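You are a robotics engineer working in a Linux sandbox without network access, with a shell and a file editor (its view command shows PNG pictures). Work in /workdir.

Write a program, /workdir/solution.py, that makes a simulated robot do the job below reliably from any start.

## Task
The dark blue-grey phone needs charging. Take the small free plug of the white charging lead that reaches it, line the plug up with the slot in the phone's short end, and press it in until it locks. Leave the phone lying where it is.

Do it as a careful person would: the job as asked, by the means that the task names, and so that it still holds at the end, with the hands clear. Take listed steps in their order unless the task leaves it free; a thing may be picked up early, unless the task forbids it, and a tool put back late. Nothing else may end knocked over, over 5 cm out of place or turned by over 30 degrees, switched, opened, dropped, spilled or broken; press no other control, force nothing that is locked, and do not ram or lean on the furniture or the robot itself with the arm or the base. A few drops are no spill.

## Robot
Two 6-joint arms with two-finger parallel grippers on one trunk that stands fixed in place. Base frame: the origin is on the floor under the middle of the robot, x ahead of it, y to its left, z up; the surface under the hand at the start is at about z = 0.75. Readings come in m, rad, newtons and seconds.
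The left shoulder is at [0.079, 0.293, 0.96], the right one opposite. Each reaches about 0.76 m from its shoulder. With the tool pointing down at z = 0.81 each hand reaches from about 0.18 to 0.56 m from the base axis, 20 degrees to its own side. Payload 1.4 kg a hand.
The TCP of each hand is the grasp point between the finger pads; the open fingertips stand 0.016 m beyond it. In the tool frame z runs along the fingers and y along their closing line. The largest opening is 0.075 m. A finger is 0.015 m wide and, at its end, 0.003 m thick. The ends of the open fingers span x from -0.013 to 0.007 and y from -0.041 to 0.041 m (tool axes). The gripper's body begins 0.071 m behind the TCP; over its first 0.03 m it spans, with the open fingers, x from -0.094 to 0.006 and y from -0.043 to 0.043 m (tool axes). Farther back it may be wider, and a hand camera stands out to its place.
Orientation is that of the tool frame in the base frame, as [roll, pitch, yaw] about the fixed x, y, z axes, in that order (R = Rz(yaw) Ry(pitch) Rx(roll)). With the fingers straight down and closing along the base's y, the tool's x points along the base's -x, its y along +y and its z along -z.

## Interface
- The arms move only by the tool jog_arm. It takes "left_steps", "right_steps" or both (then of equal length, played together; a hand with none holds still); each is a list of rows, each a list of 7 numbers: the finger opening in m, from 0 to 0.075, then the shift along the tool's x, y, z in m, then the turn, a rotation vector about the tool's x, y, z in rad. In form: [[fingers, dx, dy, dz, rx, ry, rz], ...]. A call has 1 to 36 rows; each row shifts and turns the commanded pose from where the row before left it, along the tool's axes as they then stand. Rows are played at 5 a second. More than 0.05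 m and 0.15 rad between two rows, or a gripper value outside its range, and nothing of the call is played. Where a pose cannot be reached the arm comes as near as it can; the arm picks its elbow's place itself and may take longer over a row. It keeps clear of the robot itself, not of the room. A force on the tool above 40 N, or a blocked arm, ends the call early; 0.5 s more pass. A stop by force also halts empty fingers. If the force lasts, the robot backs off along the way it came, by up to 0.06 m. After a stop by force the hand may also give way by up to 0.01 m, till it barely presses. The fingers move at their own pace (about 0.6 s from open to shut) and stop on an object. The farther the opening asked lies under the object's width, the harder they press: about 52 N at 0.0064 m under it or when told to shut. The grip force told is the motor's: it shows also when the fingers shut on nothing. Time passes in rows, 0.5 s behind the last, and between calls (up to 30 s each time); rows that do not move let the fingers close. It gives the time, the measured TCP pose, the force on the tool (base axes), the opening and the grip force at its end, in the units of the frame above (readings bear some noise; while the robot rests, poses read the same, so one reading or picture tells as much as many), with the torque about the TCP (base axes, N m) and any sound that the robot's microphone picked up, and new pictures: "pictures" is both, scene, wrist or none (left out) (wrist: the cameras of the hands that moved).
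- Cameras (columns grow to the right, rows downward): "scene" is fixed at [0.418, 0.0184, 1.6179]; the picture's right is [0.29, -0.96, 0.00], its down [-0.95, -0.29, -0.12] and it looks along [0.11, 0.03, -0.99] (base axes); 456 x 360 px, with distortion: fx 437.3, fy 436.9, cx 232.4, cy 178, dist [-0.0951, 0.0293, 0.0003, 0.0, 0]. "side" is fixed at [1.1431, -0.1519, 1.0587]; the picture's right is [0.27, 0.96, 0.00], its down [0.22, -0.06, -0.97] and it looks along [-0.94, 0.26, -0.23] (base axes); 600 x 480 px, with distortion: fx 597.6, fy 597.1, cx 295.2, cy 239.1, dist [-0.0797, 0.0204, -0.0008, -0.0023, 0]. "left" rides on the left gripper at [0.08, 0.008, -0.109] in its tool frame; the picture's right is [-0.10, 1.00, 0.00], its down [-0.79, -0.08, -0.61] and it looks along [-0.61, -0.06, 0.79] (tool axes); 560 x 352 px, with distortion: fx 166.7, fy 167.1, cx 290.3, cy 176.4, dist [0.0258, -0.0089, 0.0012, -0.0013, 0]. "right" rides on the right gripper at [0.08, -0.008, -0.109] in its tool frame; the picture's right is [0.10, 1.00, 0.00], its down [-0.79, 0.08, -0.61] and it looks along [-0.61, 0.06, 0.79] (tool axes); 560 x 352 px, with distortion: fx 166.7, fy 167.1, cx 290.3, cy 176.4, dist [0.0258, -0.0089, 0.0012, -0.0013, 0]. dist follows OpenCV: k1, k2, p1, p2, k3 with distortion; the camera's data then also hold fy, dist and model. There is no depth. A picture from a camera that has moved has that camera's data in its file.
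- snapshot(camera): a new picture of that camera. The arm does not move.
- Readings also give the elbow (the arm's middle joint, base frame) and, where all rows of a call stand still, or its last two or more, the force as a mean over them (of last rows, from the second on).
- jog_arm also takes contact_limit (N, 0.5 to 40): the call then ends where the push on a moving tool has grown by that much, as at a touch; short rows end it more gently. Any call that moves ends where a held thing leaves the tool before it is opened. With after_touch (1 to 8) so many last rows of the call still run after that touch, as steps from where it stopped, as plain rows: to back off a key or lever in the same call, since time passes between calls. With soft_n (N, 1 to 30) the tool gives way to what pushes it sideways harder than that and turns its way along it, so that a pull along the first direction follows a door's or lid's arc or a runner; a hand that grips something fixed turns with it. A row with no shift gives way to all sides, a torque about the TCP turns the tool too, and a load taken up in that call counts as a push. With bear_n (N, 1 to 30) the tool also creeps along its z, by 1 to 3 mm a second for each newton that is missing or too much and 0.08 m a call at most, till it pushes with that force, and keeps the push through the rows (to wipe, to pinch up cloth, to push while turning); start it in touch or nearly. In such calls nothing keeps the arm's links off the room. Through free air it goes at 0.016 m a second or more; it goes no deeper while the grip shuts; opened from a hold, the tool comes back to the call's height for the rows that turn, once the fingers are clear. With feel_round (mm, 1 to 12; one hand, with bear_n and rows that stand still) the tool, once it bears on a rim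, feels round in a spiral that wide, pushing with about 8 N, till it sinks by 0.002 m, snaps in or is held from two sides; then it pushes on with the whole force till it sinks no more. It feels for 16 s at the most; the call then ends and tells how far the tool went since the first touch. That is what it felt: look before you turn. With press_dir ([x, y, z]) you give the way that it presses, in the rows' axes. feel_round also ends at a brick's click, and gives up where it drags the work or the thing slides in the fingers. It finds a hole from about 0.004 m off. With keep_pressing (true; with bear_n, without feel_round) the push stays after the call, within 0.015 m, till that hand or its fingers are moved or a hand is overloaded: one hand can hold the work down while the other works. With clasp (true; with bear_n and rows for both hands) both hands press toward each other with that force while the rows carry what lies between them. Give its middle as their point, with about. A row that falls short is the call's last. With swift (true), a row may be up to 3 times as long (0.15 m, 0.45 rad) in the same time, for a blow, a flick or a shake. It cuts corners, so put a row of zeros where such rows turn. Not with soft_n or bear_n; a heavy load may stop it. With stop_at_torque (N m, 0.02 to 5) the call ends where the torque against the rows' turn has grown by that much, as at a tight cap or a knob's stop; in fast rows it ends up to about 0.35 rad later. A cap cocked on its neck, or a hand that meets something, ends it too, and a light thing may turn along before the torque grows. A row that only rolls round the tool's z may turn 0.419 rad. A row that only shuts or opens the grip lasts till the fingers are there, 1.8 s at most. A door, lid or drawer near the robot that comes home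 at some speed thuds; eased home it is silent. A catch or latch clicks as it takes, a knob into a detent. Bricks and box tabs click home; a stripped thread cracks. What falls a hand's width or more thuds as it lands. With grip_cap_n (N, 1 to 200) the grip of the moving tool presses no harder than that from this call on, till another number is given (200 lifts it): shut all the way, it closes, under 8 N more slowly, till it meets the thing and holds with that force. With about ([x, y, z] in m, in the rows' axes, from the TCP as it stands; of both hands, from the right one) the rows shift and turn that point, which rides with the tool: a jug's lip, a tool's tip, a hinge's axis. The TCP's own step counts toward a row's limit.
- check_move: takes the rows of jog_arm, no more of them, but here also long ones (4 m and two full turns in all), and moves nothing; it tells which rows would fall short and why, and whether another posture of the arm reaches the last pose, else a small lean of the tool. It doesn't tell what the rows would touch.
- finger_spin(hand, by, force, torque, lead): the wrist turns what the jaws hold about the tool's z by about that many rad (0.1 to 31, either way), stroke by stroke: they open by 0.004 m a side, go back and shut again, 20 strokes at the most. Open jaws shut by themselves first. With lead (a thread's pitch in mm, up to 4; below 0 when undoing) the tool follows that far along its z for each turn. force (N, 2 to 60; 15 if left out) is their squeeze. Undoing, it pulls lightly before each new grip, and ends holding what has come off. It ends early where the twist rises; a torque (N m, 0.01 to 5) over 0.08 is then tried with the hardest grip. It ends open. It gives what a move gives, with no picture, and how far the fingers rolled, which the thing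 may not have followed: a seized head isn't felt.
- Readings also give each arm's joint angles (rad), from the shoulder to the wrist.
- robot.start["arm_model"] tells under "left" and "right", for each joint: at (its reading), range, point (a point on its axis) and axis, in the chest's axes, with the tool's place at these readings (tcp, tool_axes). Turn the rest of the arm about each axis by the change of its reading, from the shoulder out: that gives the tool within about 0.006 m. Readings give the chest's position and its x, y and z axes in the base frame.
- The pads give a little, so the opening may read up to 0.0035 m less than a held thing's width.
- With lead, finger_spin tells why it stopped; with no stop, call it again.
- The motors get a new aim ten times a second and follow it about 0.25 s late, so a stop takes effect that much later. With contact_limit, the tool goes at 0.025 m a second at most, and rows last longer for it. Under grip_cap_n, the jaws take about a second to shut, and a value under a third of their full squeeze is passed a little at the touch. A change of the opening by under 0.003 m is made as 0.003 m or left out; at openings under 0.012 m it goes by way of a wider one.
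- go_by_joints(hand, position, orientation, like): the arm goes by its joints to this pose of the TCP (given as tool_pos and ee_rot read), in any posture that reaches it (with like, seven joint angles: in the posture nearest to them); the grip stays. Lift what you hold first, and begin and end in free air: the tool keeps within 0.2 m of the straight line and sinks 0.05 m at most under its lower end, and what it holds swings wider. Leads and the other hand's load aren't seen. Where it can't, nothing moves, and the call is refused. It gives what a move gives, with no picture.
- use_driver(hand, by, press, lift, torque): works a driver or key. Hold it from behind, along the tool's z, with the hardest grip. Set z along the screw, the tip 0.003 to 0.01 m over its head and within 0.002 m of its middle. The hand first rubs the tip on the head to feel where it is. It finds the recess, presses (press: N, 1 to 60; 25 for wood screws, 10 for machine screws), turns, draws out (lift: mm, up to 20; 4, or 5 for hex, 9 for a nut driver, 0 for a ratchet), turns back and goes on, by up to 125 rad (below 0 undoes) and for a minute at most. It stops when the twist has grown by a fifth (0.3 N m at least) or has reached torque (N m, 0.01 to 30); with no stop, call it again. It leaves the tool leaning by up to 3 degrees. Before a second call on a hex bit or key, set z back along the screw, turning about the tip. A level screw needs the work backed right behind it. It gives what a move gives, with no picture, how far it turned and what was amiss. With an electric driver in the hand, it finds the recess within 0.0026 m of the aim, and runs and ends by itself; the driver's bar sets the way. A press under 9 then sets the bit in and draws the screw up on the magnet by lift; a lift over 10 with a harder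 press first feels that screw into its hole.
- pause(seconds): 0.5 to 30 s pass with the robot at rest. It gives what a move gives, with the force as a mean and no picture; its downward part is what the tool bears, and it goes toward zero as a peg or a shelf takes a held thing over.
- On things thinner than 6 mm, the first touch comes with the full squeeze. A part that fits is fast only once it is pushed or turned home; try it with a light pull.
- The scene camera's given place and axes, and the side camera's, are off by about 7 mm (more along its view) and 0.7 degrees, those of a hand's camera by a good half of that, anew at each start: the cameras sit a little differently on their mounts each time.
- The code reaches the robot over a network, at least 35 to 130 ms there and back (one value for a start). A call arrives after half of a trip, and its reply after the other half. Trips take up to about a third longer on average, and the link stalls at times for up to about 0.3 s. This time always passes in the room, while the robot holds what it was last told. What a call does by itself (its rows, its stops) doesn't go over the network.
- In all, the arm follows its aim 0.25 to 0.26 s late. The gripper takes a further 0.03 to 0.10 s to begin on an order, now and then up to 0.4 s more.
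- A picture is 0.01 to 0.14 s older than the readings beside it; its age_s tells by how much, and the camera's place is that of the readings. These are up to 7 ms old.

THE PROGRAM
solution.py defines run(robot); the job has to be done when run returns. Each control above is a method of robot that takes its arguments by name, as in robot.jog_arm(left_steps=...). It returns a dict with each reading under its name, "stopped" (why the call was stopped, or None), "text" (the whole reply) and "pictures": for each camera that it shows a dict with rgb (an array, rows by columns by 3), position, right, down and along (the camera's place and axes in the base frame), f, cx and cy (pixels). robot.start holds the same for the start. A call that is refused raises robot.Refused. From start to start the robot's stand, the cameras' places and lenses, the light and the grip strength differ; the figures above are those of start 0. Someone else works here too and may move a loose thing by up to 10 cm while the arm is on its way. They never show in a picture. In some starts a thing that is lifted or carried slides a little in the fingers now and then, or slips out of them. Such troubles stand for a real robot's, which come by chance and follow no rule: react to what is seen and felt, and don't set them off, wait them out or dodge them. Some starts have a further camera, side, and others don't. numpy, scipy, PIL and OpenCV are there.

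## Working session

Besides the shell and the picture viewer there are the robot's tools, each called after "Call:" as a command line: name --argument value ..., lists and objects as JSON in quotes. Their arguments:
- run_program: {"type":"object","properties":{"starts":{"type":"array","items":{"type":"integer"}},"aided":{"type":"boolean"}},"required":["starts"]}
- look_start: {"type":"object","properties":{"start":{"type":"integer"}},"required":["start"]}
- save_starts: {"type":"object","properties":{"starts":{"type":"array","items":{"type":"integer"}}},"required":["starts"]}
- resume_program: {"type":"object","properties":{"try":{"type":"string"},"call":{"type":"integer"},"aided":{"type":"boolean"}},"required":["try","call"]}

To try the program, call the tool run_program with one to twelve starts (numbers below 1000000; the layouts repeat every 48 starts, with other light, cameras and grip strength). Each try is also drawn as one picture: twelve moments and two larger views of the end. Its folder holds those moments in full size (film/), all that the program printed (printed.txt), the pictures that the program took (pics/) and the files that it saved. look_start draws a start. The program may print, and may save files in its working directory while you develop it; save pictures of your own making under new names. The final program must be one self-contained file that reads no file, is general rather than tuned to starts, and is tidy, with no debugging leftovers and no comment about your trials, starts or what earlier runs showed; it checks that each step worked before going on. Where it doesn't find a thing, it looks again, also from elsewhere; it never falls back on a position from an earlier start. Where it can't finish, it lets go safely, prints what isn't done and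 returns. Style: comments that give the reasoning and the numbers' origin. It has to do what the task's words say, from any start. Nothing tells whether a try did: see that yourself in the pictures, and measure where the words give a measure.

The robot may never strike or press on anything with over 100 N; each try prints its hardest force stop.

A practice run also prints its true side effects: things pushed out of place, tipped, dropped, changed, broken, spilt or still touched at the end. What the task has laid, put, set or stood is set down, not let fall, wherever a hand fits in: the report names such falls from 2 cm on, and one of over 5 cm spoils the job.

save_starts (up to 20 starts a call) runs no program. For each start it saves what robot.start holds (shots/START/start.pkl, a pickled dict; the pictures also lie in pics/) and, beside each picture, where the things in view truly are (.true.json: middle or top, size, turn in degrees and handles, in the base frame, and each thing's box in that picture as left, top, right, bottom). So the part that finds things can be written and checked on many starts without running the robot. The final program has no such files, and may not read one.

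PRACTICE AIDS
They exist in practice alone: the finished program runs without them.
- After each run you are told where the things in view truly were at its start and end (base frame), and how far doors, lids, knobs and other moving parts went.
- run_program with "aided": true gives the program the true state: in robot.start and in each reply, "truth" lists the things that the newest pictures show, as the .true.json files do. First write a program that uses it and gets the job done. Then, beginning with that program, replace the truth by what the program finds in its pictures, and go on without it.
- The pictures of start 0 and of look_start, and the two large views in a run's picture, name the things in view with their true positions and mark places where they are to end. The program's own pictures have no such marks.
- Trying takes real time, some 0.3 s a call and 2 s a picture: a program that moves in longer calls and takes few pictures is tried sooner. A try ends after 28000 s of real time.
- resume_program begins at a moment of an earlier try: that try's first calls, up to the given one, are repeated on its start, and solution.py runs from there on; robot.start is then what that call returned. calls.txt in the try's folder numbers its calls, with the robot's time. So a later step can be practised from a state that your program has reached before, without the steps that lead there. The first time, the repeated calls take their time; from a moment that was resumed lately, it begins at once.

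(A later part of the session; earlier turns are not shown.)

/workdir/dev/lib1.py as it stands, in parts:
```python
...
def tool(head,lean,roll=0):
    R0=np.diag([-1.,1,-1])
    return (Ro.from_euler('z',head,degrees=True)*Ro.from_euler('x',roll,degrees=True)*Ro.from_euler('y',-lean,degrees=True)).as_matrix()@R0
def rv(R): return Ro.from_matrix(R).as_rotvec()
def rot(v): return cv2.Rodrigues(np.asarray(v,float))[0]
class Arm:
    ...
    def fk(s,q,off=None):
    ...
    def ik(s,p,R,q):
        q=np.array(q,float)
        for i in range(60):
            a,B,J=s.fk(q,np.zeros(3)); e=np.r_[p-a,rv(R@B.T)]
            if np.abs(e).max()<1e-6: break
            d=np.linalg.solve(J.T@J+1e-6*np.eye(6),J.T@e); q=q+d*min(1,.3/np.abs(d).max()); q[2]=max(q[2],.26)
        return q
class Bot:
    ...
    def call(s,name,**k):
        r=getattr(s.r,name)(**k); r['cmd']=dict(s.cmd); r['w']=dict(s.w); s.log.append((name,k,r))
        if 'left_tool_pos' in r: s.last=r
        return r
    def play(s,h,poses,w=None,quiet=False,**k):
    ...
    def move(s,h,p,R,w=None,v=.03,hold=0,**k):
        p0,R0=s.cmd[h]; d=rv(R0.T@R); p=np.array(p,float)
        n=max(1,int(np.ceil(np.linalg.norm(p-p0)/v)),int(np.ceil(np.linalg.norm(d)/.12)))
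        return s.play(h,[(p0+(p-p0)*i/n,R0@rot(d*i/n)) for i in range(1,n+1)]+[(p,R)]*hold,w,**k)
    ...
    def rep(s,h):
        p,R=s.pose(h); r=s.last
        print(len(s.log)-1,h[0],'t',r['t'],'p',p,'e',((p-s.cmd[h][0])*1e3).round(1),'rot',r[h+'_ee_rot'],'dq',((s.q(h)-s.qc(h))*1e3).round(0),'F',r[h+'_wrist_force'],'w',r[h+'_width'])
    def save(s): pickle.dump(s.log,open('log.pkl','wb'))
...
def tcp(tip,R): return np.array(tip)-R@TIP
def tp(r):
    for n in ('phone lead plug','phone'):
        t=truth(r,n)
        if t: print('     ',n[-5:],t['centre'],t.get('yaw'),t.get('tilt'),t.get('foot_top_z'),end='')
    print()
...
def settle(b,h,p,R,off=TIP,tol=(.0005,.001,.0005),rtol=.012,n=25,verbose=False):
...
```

View /workdir/view/a.png

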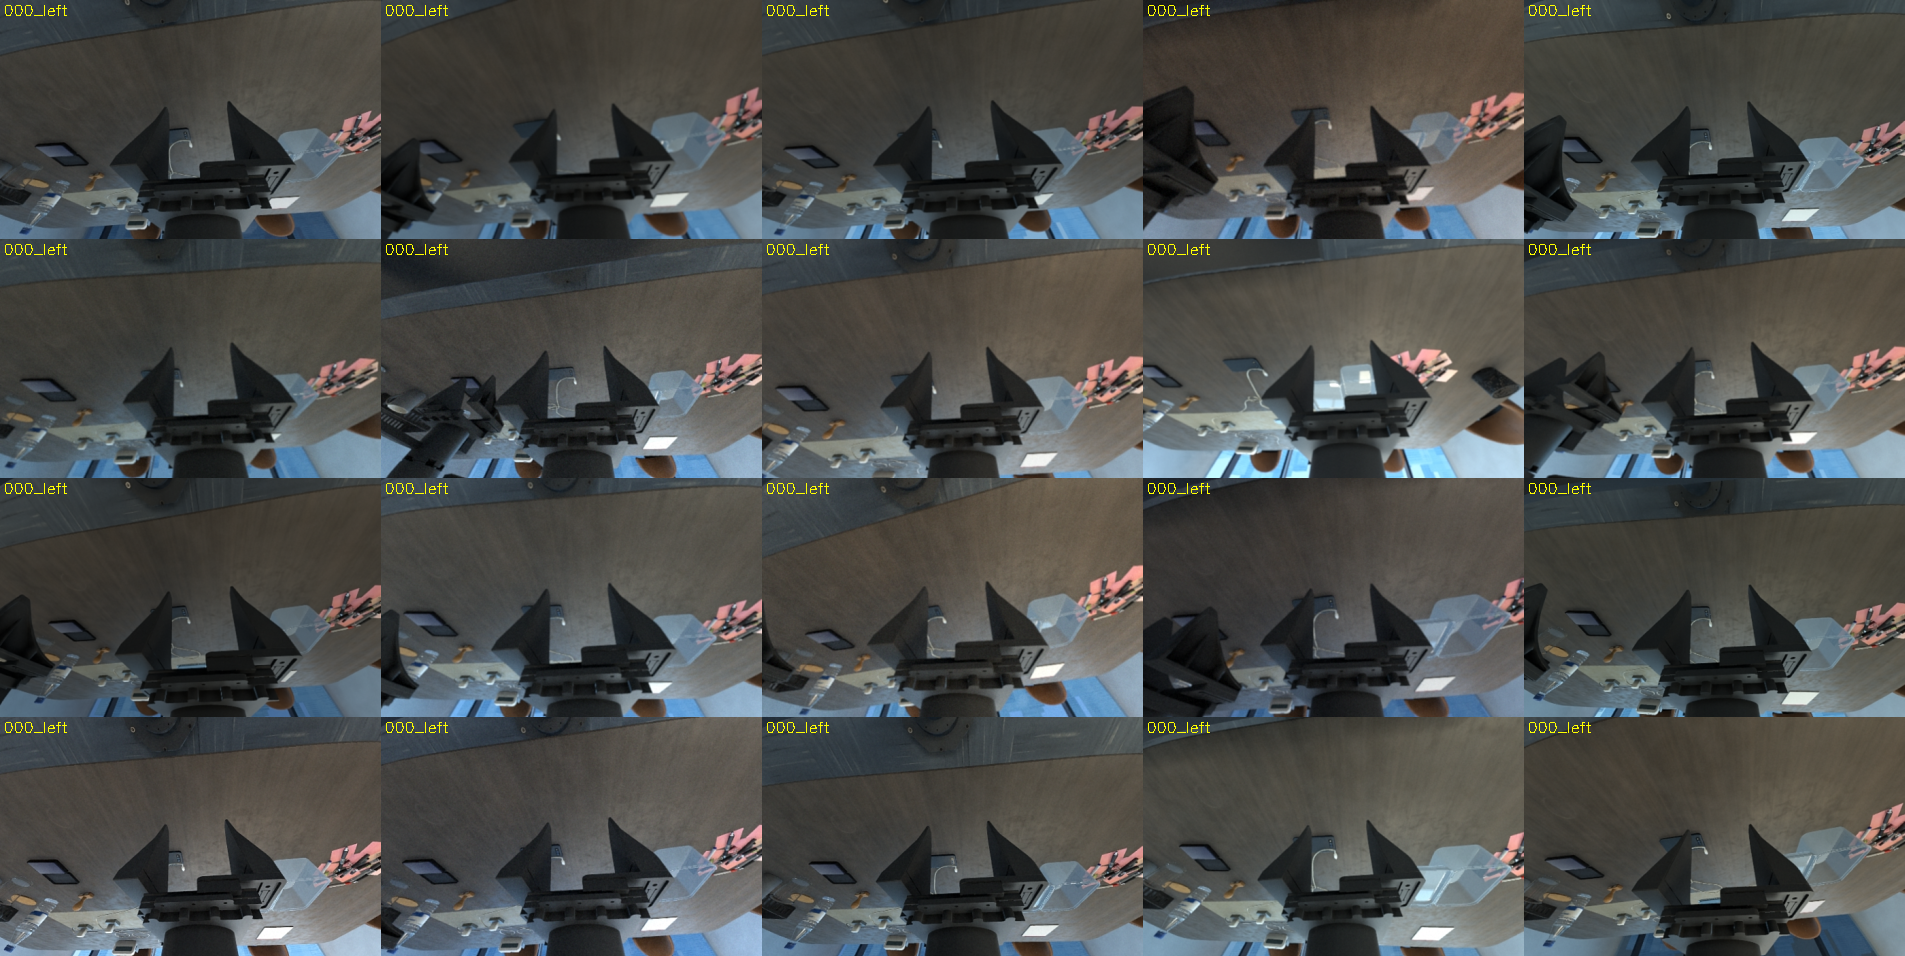

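View /workdir/view/b.png

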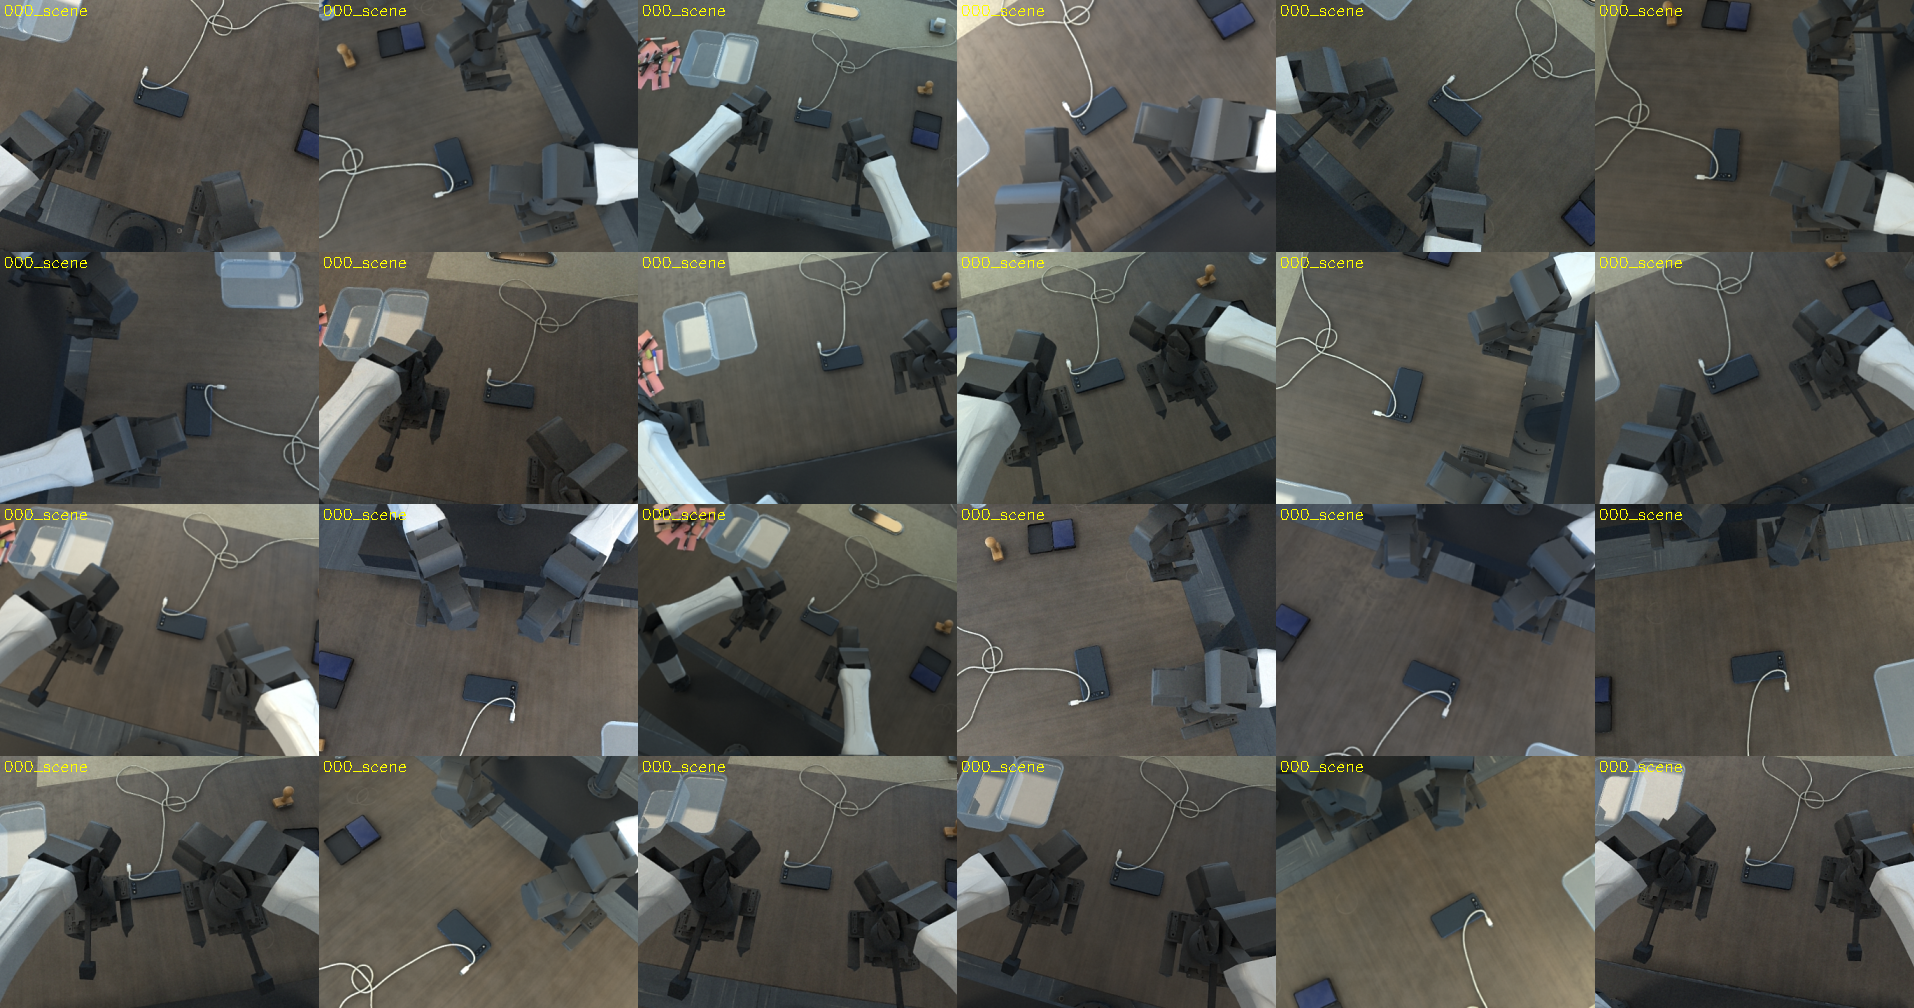

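```bash
cd /workdir; cat > dev/reach.py <<'E'
exec(open('dev/lib1.py').read())
st=pickle.load(open('shots/9/start.pkl','rb')); A={h:Arm(st,h) for h in('left','right')}
def chk(h,tip,head,lean):
    R=tool(head,lean); p=tcp(tip,R); a=A[h]
    q=a.ik(p,R,[0,.9,1.4,.6,1.3,0]); pp,RR=a.fk(q)
    ok=np.linalg.norm(pp-p)<1e-3 and np.linalg.norm(rv(RR@R.T))<.01
    m=np.minimum(q-a.rng[:,0],a.rng[:,1]-q)
    return f"{'ok ' if ok and m.min()>0 else 'NO '}{q[2]:.2f}/j{m.argmin()+1}:{m.min():.2f}"
if __name__=='__main__':
    for h in A: print(A[h].rng.T, A[h].pt, A[h].ax)
    P=[(0.58,0.063),(0.53,-0.037),(0.58,0.013),(0.48,0.013),(0.53,0.013)]
    for name,h,d,head,leans in [('Lpick','left',(.06,.067,0),0,(30,35,40,45)),('Llook','left',(.10,.067,.05),0,(30,35,40,45)),('Llook2','left',(.06,.067,.08),0,(30,35,40)),('Llay','left',(-.08,-.05,0),15,(35,40)),
      ('Lgrip','left',(0,.03,0),-90,(10,20,30,40)),('Lgrip','left',(0,.0,0),-90,(10,20,30,40)),('LlookP','left',(0,-.04,.07),-90,(10,20,30,40)),
      ('Rpick','right',(-.08,-.05,0),30,(20,30,40)),('Rlook','right',(-.04,-.03,.05),30,(20,30,40)),('Rins','right',(0,-.085,0),90,(20,30,35,40,45)),('RlookP','right',(0,-.02,.06),90,(30,40,45)),('RlookP','right',(-.03,.0,.07),75,(20,30,40))]:
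        for lean in leans:
            print(name,d,head,lean,*[chk(h,np.r_[p,.75]+d,head,lean) for p in P],sep=' | ')
E
python3 dev/reach.py
```

```text
[[-2.5831 -1.5359  0.0349 -1.5359  0.0349 -2.0595]
 [ 3.0194  2.0595  3.0543  1.5359  3.1067  2.0595]] [[0.06   0.3    0.9191]
 [0.0778 0.2909 0.96  ]
 [0.1148 0.2719 1.2207]
 [0.3389 0.1571 1.2359]
 [0.3741 0.1391 1.1619]
 [0.3388 0.1568 1.1266]] [[ 0.      0.     -1.    ]
 [ 0.456   0.89    0.    ]
 [ 0.456   0.89    0.    ]
 [ 0.456   0.89    0.    ]
 [ 0.89   -0.456   0.0006]
 [ 0.0029  0.0069  1.    ]]
[[-2.5831 -1.5359  0.0349 -1.5359  0.0349 -2.0595]
 [ 3.0194  2.0595  3.0543  1.5359  3.1067  2.0595]] [[ 0.06   -0.3     0.9191]
 [ 0.0768 -0.2892  0.96  ]
 [ 0.1463 -0.2449  1.2108]
 [ 0.3583 -0.1096  1.1911]
 [ 0.392  -0.0882  1.1173]
 [ 0.3586 -0.1091  1.0818]] [[ 0.      0.      1.    ]
 [-0.5379  0.843   0.    ]
 [-0.5379  0.843   0.    ]
 [-0.5379  0.843   0.    ]
 [-0.843  -0.5378 -0.005 ]
 [-0.0001  0.0095 -1.    ]]
Lpick | (0.06, 0.067, 0) | 0 | 30 | ok 0.69/j3:0.65 | ok 0.74/j3:0.71 | NO 0.42/j3:0.38 | ok 1.40/j2:1.14 | ok 1.03/j2:0.96
Lpick | (0.06, 0.067, 0) | 0 | 35 | ok 0.97/j2:0.90 | ok 0.99/j2:0.92 | ok 0.72/j3:0.69 | ok 1.53/j2:1.19 | ok 1.21/j2:1.03
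Lpick | (0.06, 0.067, 0) | 0 | 40 | ok 1.16/j2:0.98 | ok 1.16/j2:0.98 | ok 0.97/j2:0.89 | ok 1.65/j5:1.22 | ok 1.36/j2:1.08
Lpick | (0.06, 0.067, 0) | 0 | 45 | ok 1.31/j2:1.03 | ok 1.31/j2:1.03 | ok 1.15/j2:0.95 | ok 1.75/j5:1.18 | ok 1.49/j2:1.12
Llook | (0.1, 0.067, 0.05) | 0 | 30 | NO 0.26/j4:-7.43 | NO 0.26/j4:-6.67 | NO 0.56/j4:-7.54 | ok 1.06/j4:0.92 | NO 0.44/j3:0.40
Llook | (0.1, 0.067, 0.05) | 0 | 35 | NO 0.56/j3:0.53 | NO 0.43/j3:0.40 | NO 0.26/j4:-5.83 | ok 1.24/j4:1.10 | ok 0.78/j3:0.74
Llook | (0.1, 0.067, 0.05) | 0 | 40 | ok 0.66/j3:0.63 | ok 0.73/j3:0.69 | NO 0.56/j3:0.53 | ok 1.39/j2:1.21 | ok 1.02/j3:0.98
Llook | (0.1, 0.067, 0.05) | 0 | 45 | ok 0.94/j3:0.91 | ok 0.97/j3:0.94 | ok 0.69/j3:0.66 | ok 1.52/j5:1.21 | ok 1.20/j2:1.08
Llook2 | (0.06, 0.067, 0.08) | 0 | 30 | ok 0.34/j3:0.30 | ok 0.48/j3:0.45 | NO 0.26/j4:-7.21 | ok 1.29/j4:0.95 | ok 0.89/j4:0.78
Llook2 | (0.06, 0.067, 0.08) | 0 | 35 | ok 0.83/j3:0.79 | ok 0.85/j3:0.82 | ok 0.49/j3:0.45 | ok 1.44/j4:1.11 | ok 1.11/j4:0.98
Llook2 | (0.06, 0.067, 0.08) | 0 | 40 | ok 1.07/j3:1.03 | ok 1.07/j3:1.03 | ok 0.86/j3:0.82 | ok 1.57/j5:1.22 | ok 1.28/j4:1.16
Llay | (-0.08, -0.05, 0) | 15 | 35 | ok 1.36/j5:1.05 | ok 0.98/j4:0.78 | ok 1.06/j4:0.90 | ok 1.53/j6:0.97 | ok 1.33/j4:1.00
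Llay | (-0.08, -0.05, 0) | 15 | 40 | ok 1.45/j5:0.98 | ok 1.07/j4:0.87 | ok 1.17/j5:0.95 | ok 1.59/j5:0.89 | ok 1.41/j5:0.92
Lgrip | (0, 0.03, 0) | -90 | 10 | NO 2.36/j4:-8.12 | NO 2.36/j4:-8.08 | NO 2.72/j4:-8.72 | ok 1.03/j4:0.60 | NO 0.28/j4:0.21
Lgrip | (0, 0.03, 0) | -90 | 20 | NO 0.26/j4:-7.15 | NO 0.26/j4:0.09 | NO 1.46/j4:-7.80 | ok 1.24/j4:0.78 | ok 0.77/j4:0.54
Lgrip | (0, 0.03, 0) | -90 | 30 | ok 0.46/j4:0.39 | ok 0.77/j4:0.66 | NO 2.06/j4:-1.77 | ok 1.39/j4:0.95 | ok 1.00/j4:0.73
Lgrip | (0, 0.03, 0) | -90 | 40 | ok 0.71/j4:0.58 | ok 1.02/j4:0.89 | ok 0.52/j3:0.49 | ok 1.52/j5:0.90 | ok 1.16/j5:0.89
Lgrip | (0, 0.0, 0) | -90 | 10 | NO 2.72/j4:-8.72 | NO 2.62/j4:-8.40 | NO 2.70/j4:-8.72 | ok 0.84/j4:0.51 | NO 2.06/j4:-7.94
Lgrip | (0, 0.0, 0) | -90 | 20 | NO 1.46/j4:-7.83 | NO 1.16/j4:-7.73 | NO 2.36/j4:-8.20 | ok 1.11/j4:0.74 | ok 0.51/j4:0.42
Lgrip | (0, 0.0, 0) | -90 | 30 | NO 0.56/j4:0.30 | ok 0.50/j3:0.47 | NO 0.26/j4:-7.51 | ok 1.31/j4:0.93 | ok 0.88/j4:0.70
Lgrip | (0, 0.0, 0) | -90 | 40 | ok 0.62/j4:0.57 | ok 0.89/j3:0.86 | NO 0.56/j4:0.48 | ok 1.46/j5:0.92 | ok 1.08/j4:0.90
LlookP | (0, -0.04, 0.07) | -90 | 10 | NO 2.77/j4:-8.63 | NO 2.75/j4:-8.61 | NO 2.78/j4:-8.93 | NO 2.06/j4:-7.87 | NO 2.78/j4:-8.60
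LlookP | (0, -0.04, 0.07) | -90 | 20 | NO 2.74/j4:-8.67 | NO 2.62/j4:-8.38 | NO 2.72/j4:-8.69 | ok 0.72/j4:0.42 | NO 2.36/j4:-8.06
LlookP | (0, -0.04, 0.07) | -90 | 30 | NO 1.76/j4:-7.87 | NO 0.56/j4:-7.63 | NO 2.58/j4:-8.49 | ok 1.05/j4:0.69 | NO 0.56/j4:0.32
LlookP | (0, -0.04, 0.07) | -90 | 40 | NO 1.46/j4:-1.55 | ok 0.36/j3:0.32 | NO 0.26/j4:-7.74 | ok 1.27/j4:0.91 | ok 0.82/j4:0.67
Rpick | (-0.08, -0.05, 0) | 30 | 20 | ok 0.98/j4:0.83 | ok 1.69/j4:1.18 | ok 1.24/j4:0.96 | ok 1.77/j4:1.21 | ok 1.54/j4:1.10
Rpick | (-0.08, -0.05, 0) | 30 | 30 | ok 1.37/j2:1.12 | ok 1.94/j3:1.11 | ok 1.56/j2:1.22 | ok 2.01/j3:1.04 | ok 1.80/j3:1.25
Rpick | (-0.08, -0.05, 0) | 30 | 40 | ok 1.65/j2:1.22 | ok 2.15/j3:0.90 | ok 1.81/j3:1.25 | ok 2.22/j3:0.84 | ok 2.03/j3:1.03
Rlook | (-0.04, -0.03, 0.05) | 30 | 20 | NO 0.26/j4:-7.56 | ok 1.35/j4:0.90 | ok 0.66/j4:0.57 | ok 1.46/j4:0.94 | ok 1.15/j4:0.81
Rlook | (-0.04, -0.03, 0.05) | 30 | 30 | ok 0.92/j3:0.89 | ok 1.65/j4:1.23 | ok 1.19/j4:1.02 | ok 1.73/j4:1.26 | ok 1.49/j4:1.16
Rlook | (-0.04, -0.03, 0.05) | 30 | 40 | ok 1.32/j2:1.17 | ok 1.90/j3:1.15 | ok 1.51/j2:1.27 | ok 1.97/j3:1.08 | ok 1.76/j3:1.29
Rins | (0, -0.085, 0) | 90 | 20 | NO 2.36/j4:-8.24 | ok 1.08/j4:0.64 | NO 0.86/j4:-7.74 | ok 1.33/j4:0.81 | ok 0.91/j4:0.59
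Rins | (0, -0.085, 0) | 90 | 30 | NO 0.26/j4:-6.67 | ok 1.20/j4:0.75 | NO 0.56/j4:0.35 | ok 1.46/j6:0.95 | ok 1.09/j4:0.75
Rins | (0, -0.085, 0) | 90 | 35 | NO 0.56/j4:0.38 | ok 1.24/j6:0.78 | ok 0.51/j4:0.47 | ok 1.52/j6:0.93 | ok 1.16/j4:0.82
Rins | (0, -0.085, 0) | 90 | 40 | NO 0.26/j3:0.23 | ok 1.27/j6:0.76 | ok 0.65/j4:0.58 | ok 1.57/j5:0.88 | ok 1.22/j5:0.88
Rins | (0, -0.085, 0) | 90 | 45 | ok 0.58/j3:0.55 | ok 1.30/j6:0.74 | ok 0.75/j4:0.66 | ok 1.61/j5:0.80 | ok 1.27/j5:0.79
RlookP | (0, -0.02, 0.06) | 90 | 30 | NO 2.57/j4:-8.50 | ok 0.95/j4:0.57 | NO 1.46/j4:-7.80 | ok 1.21/j4:0.75 | ok 0.72/j4:0.50
RlookP | (0, -0.02, 0.06) | 90 | 40 | NO 0.26/j4:-7.32 | ok 1.12/j4:0.73 | NO 0.26/j4:-6.12 | ok 1.38/j5:0.93 | ok 0.99/j4:0.73
RlookP | (0, -0.02, 0.06) | 90 | 45 | NO 0.26/j4:-6.02 | ok 1.19/j5:0.80 | NO 0.56/j4:0.42 | ok 1.46/j5:0.84 | ok 1.09/j5:0.83
RlookP | (-0.03, 0.0, 0.07) | 75 | 20 | NO 2.61/j4:-8.38 | ok 1.02/j4:0.60 | NO 2.36/j4:-8.05 | ok 1.16/j4:0.70 | ok 0.71/j4:0.47
RlookP | (-0.03, 0.0, 0.07) | 75 | 30 | NO 0.26/j4:-7.10 | ok 1.29/j4:0.86 | ok 0.52/j3:0.49 | ok 1.44/j4:0.98 | ok 1.11/j4:0.81
RlookP | (-0.03, 0.0, 0.07) | 75 | 40 | ok 0.74/j3:0.70 | ok 1.51/j5:1.01 | ok 1.00/j4:0.90 | ok 1.66/j5:1.09 | ok 1.38/j5:1.06
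```

```bash
cd /workdir; cat > dev/reach2.py <<'E'
exec(open('dev/reach.py').read().split("if __name__")[0])
def margin(h,tip,head,lean):
    a=A[h]; u=np.r_[tip[:2]-a.pt[0][:2],0]; u/=np.linalg.norm(u); R=tool(head,lean); q=np.array([0,.9,1.4,.6,1.3,0]); best=None
    for s in np.arange(-.12,.2,.001):
        p=tcp(tip+s*u,R); q=a.ik(p,R,q); pp,RR=a.fk(q)
        if np.linalg.norm(pp-p)>3e-4 or np.linalg.norm(rv(RR@R.T))>.003: break
        best=(s,q[2])
    return f"{best[0]*1e3:4.0f}" if best else ' <<<'
P=[(0.58,0.063),(0.53,-0.037),(0.58,0.013),(0.48,0.013),(0.53,0.013)]
for name,h,d,head,leans in [('Lgrip','left',(0,.03,0),-90,(40,45)),('Lgrip','left',(0,.05,0),-90,(40,45,48)),('Lgrip','left',(0,.05,0),-85,(45,)),('Rins','right',(0,-.09,0),90,(40,45,48)),('Rins','right',(0,-.09,0),87,(45,)),('Rins','right',(0,-.09,0),80,(40,45,))]:
    for lean in leans: print(name,d,head,lean,*[margin(h,np.r_[p,.75]+d,head,lean) for p in P],sep=' | ')
a=A['right']
for q3 in (.1,.2,.25,.3,.4,.5,.6,.8):
    q=np.array([0,1.2,q3,.6,1.3,0]); R=np.eye(3);t=np.zeros(3);Pp=[]
    for ax,p,d in zip(a.ax,a.pt,q-a.at):
        Pp.append(R@p+t); Q=rot(ax*d); t=t+R@(p-Q@p); R=R@Q
    print(q3,np.linalg.norm(Pp[3]-Pp[1]))
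E
python3 dev/reach2.py; python3 - <<'E'
import pickle,glob,numpy as np
for i in range(0,48,4):
    s=pickle.load(open(f'/workdir/shots/{i}/start.pkl','rb')); print(i,s['chest position'],np.round(s['chest axes'],3).tolist(),s['arm_model']['right']['point'][0],s['left_tool_pos'],s['right_tool_pos'],list(s['pictures']))
E
```

```text
Lgrip | (0, 0.03, 0) | -90 | 40 |   14 |   39 |    5 |  104 |   55
Lgrip | (0, 0.03, 0) | -90 | 45 |   19 |   49 |   12 |  113 |   63
Lgrip | (0, 0.05, 0) | -90 | 40 |   16 |   46 |    9 |  110 |   60
Lgrip | (0, 0.05, 0) | -90 | 45 |   20 |   55 |   15 |  118 |   67
Lgrip | (0, 0.05, 0) | -90 | 48 |   22 |   60 |   19 |  123 |   71
Lgrip | (0, 0.05, 0) | -85 | 45 |   35 |   68 |   29 |  131 |   80
Rins | (0, -0.09, 0) | 90 | 40 |    1 |   69 |   12 |  113 |   62
Rins | (0, -0.09, 0) | 90 | 45 |    8 |   73 |   17 |  121 |   69
Rins | (0, -0.09, 0) | 90 | 48 |   13 |   76 |   20 |  125 |   73
Rins | (0, -0.09, 0) | 87 | 45 |   17 |   82 |   26 |  129 |   77
Rins | (0, -0.09, 0) | 80 | 40 |   22 |   93 |   35 |  135 |   85
Rins | (0, -0.09, 0) | 80 | 45 |   34 |  102 |   45 |  146 |   96
0.1 0.514993749340568
0.2 0.516156867152486
0.25 0.5162549357899076
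0.3 0.5160305284647743
0.4 0.5146150495490915
0.5 0.5119139738967564
0.6 0.5079340635159376
0.8 0.49618077175901276
0 [0.0001, 0.0001, 0.96] [[1.0, -0.0, 0.0], [0.0, 1.0, 0.0], [0.0, 0.0, 1.0]] [0.06, -0.3, -0.0409] [0.3491, 0.1861, 0.9505] [0.3089, -0.1281, 0.9996] ['scene', 'right', 'left', 'side']
4 [0.0, 0.0001, 0.96] [[1.0, -0.0, 0.0], [0.0, 1.0, 0.0], [0.0, 0.0, 1.0]] [0.06, -0.3, -0.0409] [0.3089, 0.1308, 0.9507] [0.3138, -0.1151, 0.9501] ['scene', 'right', 'left', 'side']
8 [-0.0001, -0.0001, 0.9599] [[1.0, -0.0, 0.0], [0.0, 1.0, 0.0], [0.0, 0.0, 1.0]] [0.06, -0.3, -0.0409] [0.2585, 0.4654, 1.0167] [0.3084, -0.1251, 0.9526] ['scene', 'right', 'left', 'side']
12 [0.0004, -0.0, 0.9599] [[1.0, -0.0, 0.0], [0.0, 1.0, 0.0], [0.0, 0.0, 1.0]] [0.06, -0.3, -0.0409] [0.3467, 0.1929, 0.9736] [0.3091, -0.1257, 0.951] ['scene', 'right', 'left', 'side']
16 [0.0001, -0.0, 0.9601] [[1.0, -0.0, 0.0], [0.0, 1.0, 0.0], [0.0, 0.0, 1.0]] [0.06, -0.3, -0.0409] [0.3134, 0.1133, 0.951] [0.2951, -0.1576, 0.9735] ['scene', 'right', 'left', 'side']
20 [0.0001, -0.0, 0.9599] [[1.0, -0.0, 0.0], [0.0, 1.0, 0.0], [0.0, 0.0, 1.0]] [0.06, -0.3, -0.0409] [0.2847, 0.1742, 1.0159] [0.3088, -0.1185, 0.9501] ['scene', 'right', 'left', 'side']
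24 [-0.0001, -0.0003, 0.96] [[1.0, -0.0, 0.0], [0.0, 1.0, 0.0], [0.0, 0.0, 1.0]] [0.06, -0.3, -0.0409] [0.3513, 0.1771, 0.9502] [0.3197, -0.0948, 0.9508] ['scene', 'right', 'left', 'side']
28 [0.0001, 0.0001, 0.96] [[1.0, -0.0, 0.0], [0.0, 1.0, 0.0], [0.0, 0.0, 1.0]] [0.06, -0.3, -0.0409] [0.2929, 0.1606, 1.0039] [0.2549, -0.098, 1.011] ['scene', 'right', 'left', 'side']
32 [0.0003, -0.0001, 0.9599] [[1.0, -0.0, 0.0], [0.0, 1.0, 0.0], [0.0, 0.0, 1.0]] [0.06, -0.3, -0.0409] [0.3085, 0.1214, 0.9505] [0.3518, -0.1791, 0.9505] ['scene', 'right', 'left', 'side']
36 [-0.0, -0.0001, 0.9601] [[1.0, -0.0, 0.0], [0.0, 1.0, 0.0], [0.0, 0.0, 1.0]] [0.06, -0.3, -0.0409] [0.3064, 0.1353, 1.0011] [0.3558, -0.1673, 0.9504] ['scene', 'right', 'left', 'side']
40 [-0.0001, 0.0, 0.96] [[1.0, -0.0, 0.0], [0.0, 1.0, 0.0], [0.0, 0.0, 1.0]] [0.06, -0.3, -0.0409] [0.297, 0.1555, 1.0153] [0.3557, -0.1702, 0.9506] ['scene', 'right', 'left', 'side']
44 [0.0002, -0.0001, 0.9598] [[1.0, -0.0, 0.0], [0.0, 1.0, 0.0], [0.0, 0.0, 1.0]] [0.06, -0.3, -0.0409] [0.3053, 0.1296, 0.9508] [0.3071, -0.1319, 0.9996] ['scene', 'right', 'left', 'side']
```

```bash
cd /workdir; python3 - <<'E'
import json,glob,collections
D=collections.defaultdict(set)
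for i in range(48):
    T={}
    for f in glob.glob(f'shots/{i}/pics/*.true.json'):
        for t in json.load(open(f))['things']: T[t['name']]=t
    ph=T['phone']['centre']
    for n,t in T.items():
        c=t.get('centre') or t.get('top')
        D[n].add((round(c[0]-ph[0],2),round(c[1]-ph[1],2),c[2],tuple(t.get('size',())),t.get('yaw'),tuple(t.get('foot_top_z',()))))
for n in D: print(n,D[n])
E
sed -n 1,200p runs/006_start9/calls.txt | head -60 | cut -c1-150
```

```text
phone lead plug {(0.06, 0.07, 0.753, (0.012, 0.006, 0.033), -90.0, (0.75, 0.756))}
phone {(0.0, 0.0, 0.754, (0.072, 0.009, 0.146), -180.0, (0.75, 0.759)), (0.0, 0.0, 0.754, (0.072, 0.009, 0.146), 180.0, (0.75, 0.759))}
storage box lid {(0.16, 0.35, 0.827, (), None, ())}
ink pad {(0.0, -0.46, 0.757, (0.11, 0.072, 0.014), -94.0, (0.75, 0.764))}
memo note {(0.03, 0.68, 0.75, (), None, ()), (0.06, 0.75, 0.751, (), None, ())}
storage box {(0.15, 0.5, 0.798, (0.149, 0.222, 0.095), -87.0, (0.75, 0.845))}
gel pen {(0.06, 0.69, 0.755, (0.015, 0.011, 0.135), 113.0, (0.749, 0.762))}
ink pad lid {(0.08, -0.47, 0.753, (), None, ())}
blue marker {(0.1, 0.65, 0.755, (0.01, 0.01, 0.091), -84.0, (0.749, 0.761))}
medium pink clip jaw {(0.07, 0.72, 0.756, (), None, ())}
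pen cap {(0.05, 0.77, 0.755, (0.013, 0.011, 0.04), 83.0, (0.748, 0.763))}
marker cap {(0.14, 0.66, 0.756, (0.012, 0.011, 0.026), -84.0, (0.749, 0.762))}
large green clip jaw {(0.14, 0.68, 0.758, (), None, ())}
1 3.6 s jog_arm
2 6.8 s jog_arm
3 9.4 s jog_arm
4 12.1 s jog_arm
5 14.7 s jog_arm
6 17.3 s jog_arm
7 20.1 s jog_arm
8 22.5 s jog_arm
9 25.1 s jog_arm
10 28.2 s jog_arm
11 30.8 s jog_arm
12 33.4 s jog_arm
13 36.2 s jog_arm
14 39.1 s jog_arm
15 41.9 s jog_arm
16 44.9 s jog_arm
17 46.9 s jog_arm
18 49.7 s jog_arm
19 51.0 s jog_arm
20 53.0 s jog_arm
21 54.4 s jog_arm
22 54.5 s snapshot
23 56.4 s jog_arm
24 56.5 s snapshot
25 59.1 s jog_arm
26 59.2 s snapshot
27 62.1 s jog_arm
28 63.9 s jog_arm
29 65.3 s jog_arm
30 67.8 s jog_arm
31 70.2 s jog_arm
32 71.4 s jog_arm
33 73.5 s jog_arm
34 74.9 s jog_arm
35 76.7 s jog_arm
36 79.2 s jog_arm
37 80.6 s jog_arm
38 80.7 s snapshot
39 83.1 s jog_arm
40 85.2 s jog_arm
41 88.8 s jog_arm
42 88.9 s snapshot
```

```bash
cd /workdir; cat > dev/e22.py <<'E'
def run(robot):
    b=Bot(robot); T={}
    def upd():
        for t in b.last.get('truth',[]):
            old=T.get(t['name'])
            if old and t['name'].startswith('phone') and np.linalg.norm(np.array(old['centre'])-t['centre'])>.012: print('  MOVED',len(b.log),t['name'],old['centre'],old.get('yaw'),'->',t['centre'],t.get('yaw'),t.get('tilt'))
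            T[t['name']]=t
    def go(h,tip,head,lean,w=None,v=.03,pic=None,fine=True):
        R=tool(head,lean); b.move(h,tcp(tip,R),R,w,v=v,quiet=True)
        if fine: settle(b,h,np.array(tip),R,tol=(.0015,.0015,.003),rtol=.02,n=3)
        if pic:
            r=b.call('snapshot',camera=h); r['tag']=pic; r['T']=dict(T)
        upd()
    def touch(h,tip,head,lean,pic=None):
        R=tool(head,lean); b.move(h,tcp(np.array(tip)+[0,0,-.016],R),R,v=.01,hold=1,quiet=True)
        print(h,'touch',b.arm[h].fk(b.q(h),TIP)[0]-tip)
        if pic: r=b.call('snapshot',camera=h); r['tag']=pic; r['T']=dict(T)
        upd()
    def scene(tag): r=b.call('snapshot',camera='scene'); r['tag']=tag; upd(); r['T']=dict(T)
    def plug(): t=T['phone lead plug']; return np.array([*t['centre'][:2],.75]),t['yaw']+90
    def phone(): t=T['phone']; return np.array([*t['centre'][:2],.75]),(t['yaw']+360)%360-90
    def u(a): return np.array([np.cos(a/57.3),np.sin(a/57.3),0])
    Z=np.array([0,0,1.])
    try:
        upd()
        go('right',[.33,-.30,.92],20,20,.075,fine=False); go('left',[.33,.28,.92],0,20,.075,fine=False); scene('S0')
        p,a=plug(); go('left',p+.08*Z,a,43,pic='L0')
        p,a=plug(); go('left',p+.03*Z,a,43,.04,pic='L1')
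        p,a=plug(); go('left',p+.015*Z,a,43); touch('left',p,a,43,'L2')
        b.play('left',[b.cmd['left']]*5,w=0.); tp(b.last)
        go('left',p+.04*Z,a,43,v=.01,pic='L3',fine=False)
        c,ph=phone(); s=c+[-.08,-.05,0]
        go('left',s+.04*Z,15,43,v=.015,fine=False); b.rep('left'); tp(b.last)
        touch('left',s+.005*Z,15,43); b.play('left',[b.cmd['left']]*4,w=.035); go('left',s+.08*Z,15,43,fine=False); tp(b.last)
        go('left',[.40,.24,.90],-30,35,.075,fine=False); scene('S1')
        p,a=plug(); go('right',p+.08*Z,a,45,pic='R0')
        p,a=plug(); go('right',p+.03*Z,a,45,.04,pic='R1')
        p,a=plug(); p=p-.004*u(a); go('right',p+.015*Z,a,45); touch('right',p,a,45,'R2')
        b.play('right',[b.cmd['right']]*5,w=0.); tp(b.last)
        go('right',p+.04*Z,a,45,v=.01,pic='R3',fine=False)
        c,ph=phone(); m=c-.073*u(ph)
        go('right',m-.04*u(ph)+.04*Z,ph-10,45,v=.015,fine=False); b.rep('right'); tp(b.last)
        c,ph=phone(); m=c-.073*u(ph)
        go('right',m-.02*u(ph)+.08*Z,ph-10,45,v=.015,pic='R4')
        go('right',m-.025*u(ph)+.03*Z,ph-10,45,v=.015,pic='R5')
        go('right',m-.03*u(ph)+.012*Z,ph-10,45,v=.015); touch('right',m-.03*u(ph),ph-10,45,'R6'); tp(b.last)
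        c,ph=phone(); g=c+.05*u(ph)
        go('left',g+.08*Z,ph-180,45,pic='L4')
        go('left',g+.035*Z,ph-180,45,pic='L5')
        go('left',g+.018*Z,ph-180,45,pic='L6'); scene('S2'); tp(b.last)
    finally: b.save()
E
cat dev/lib1.py dev/e22.py > solution.py
```

```text
(no output)
```

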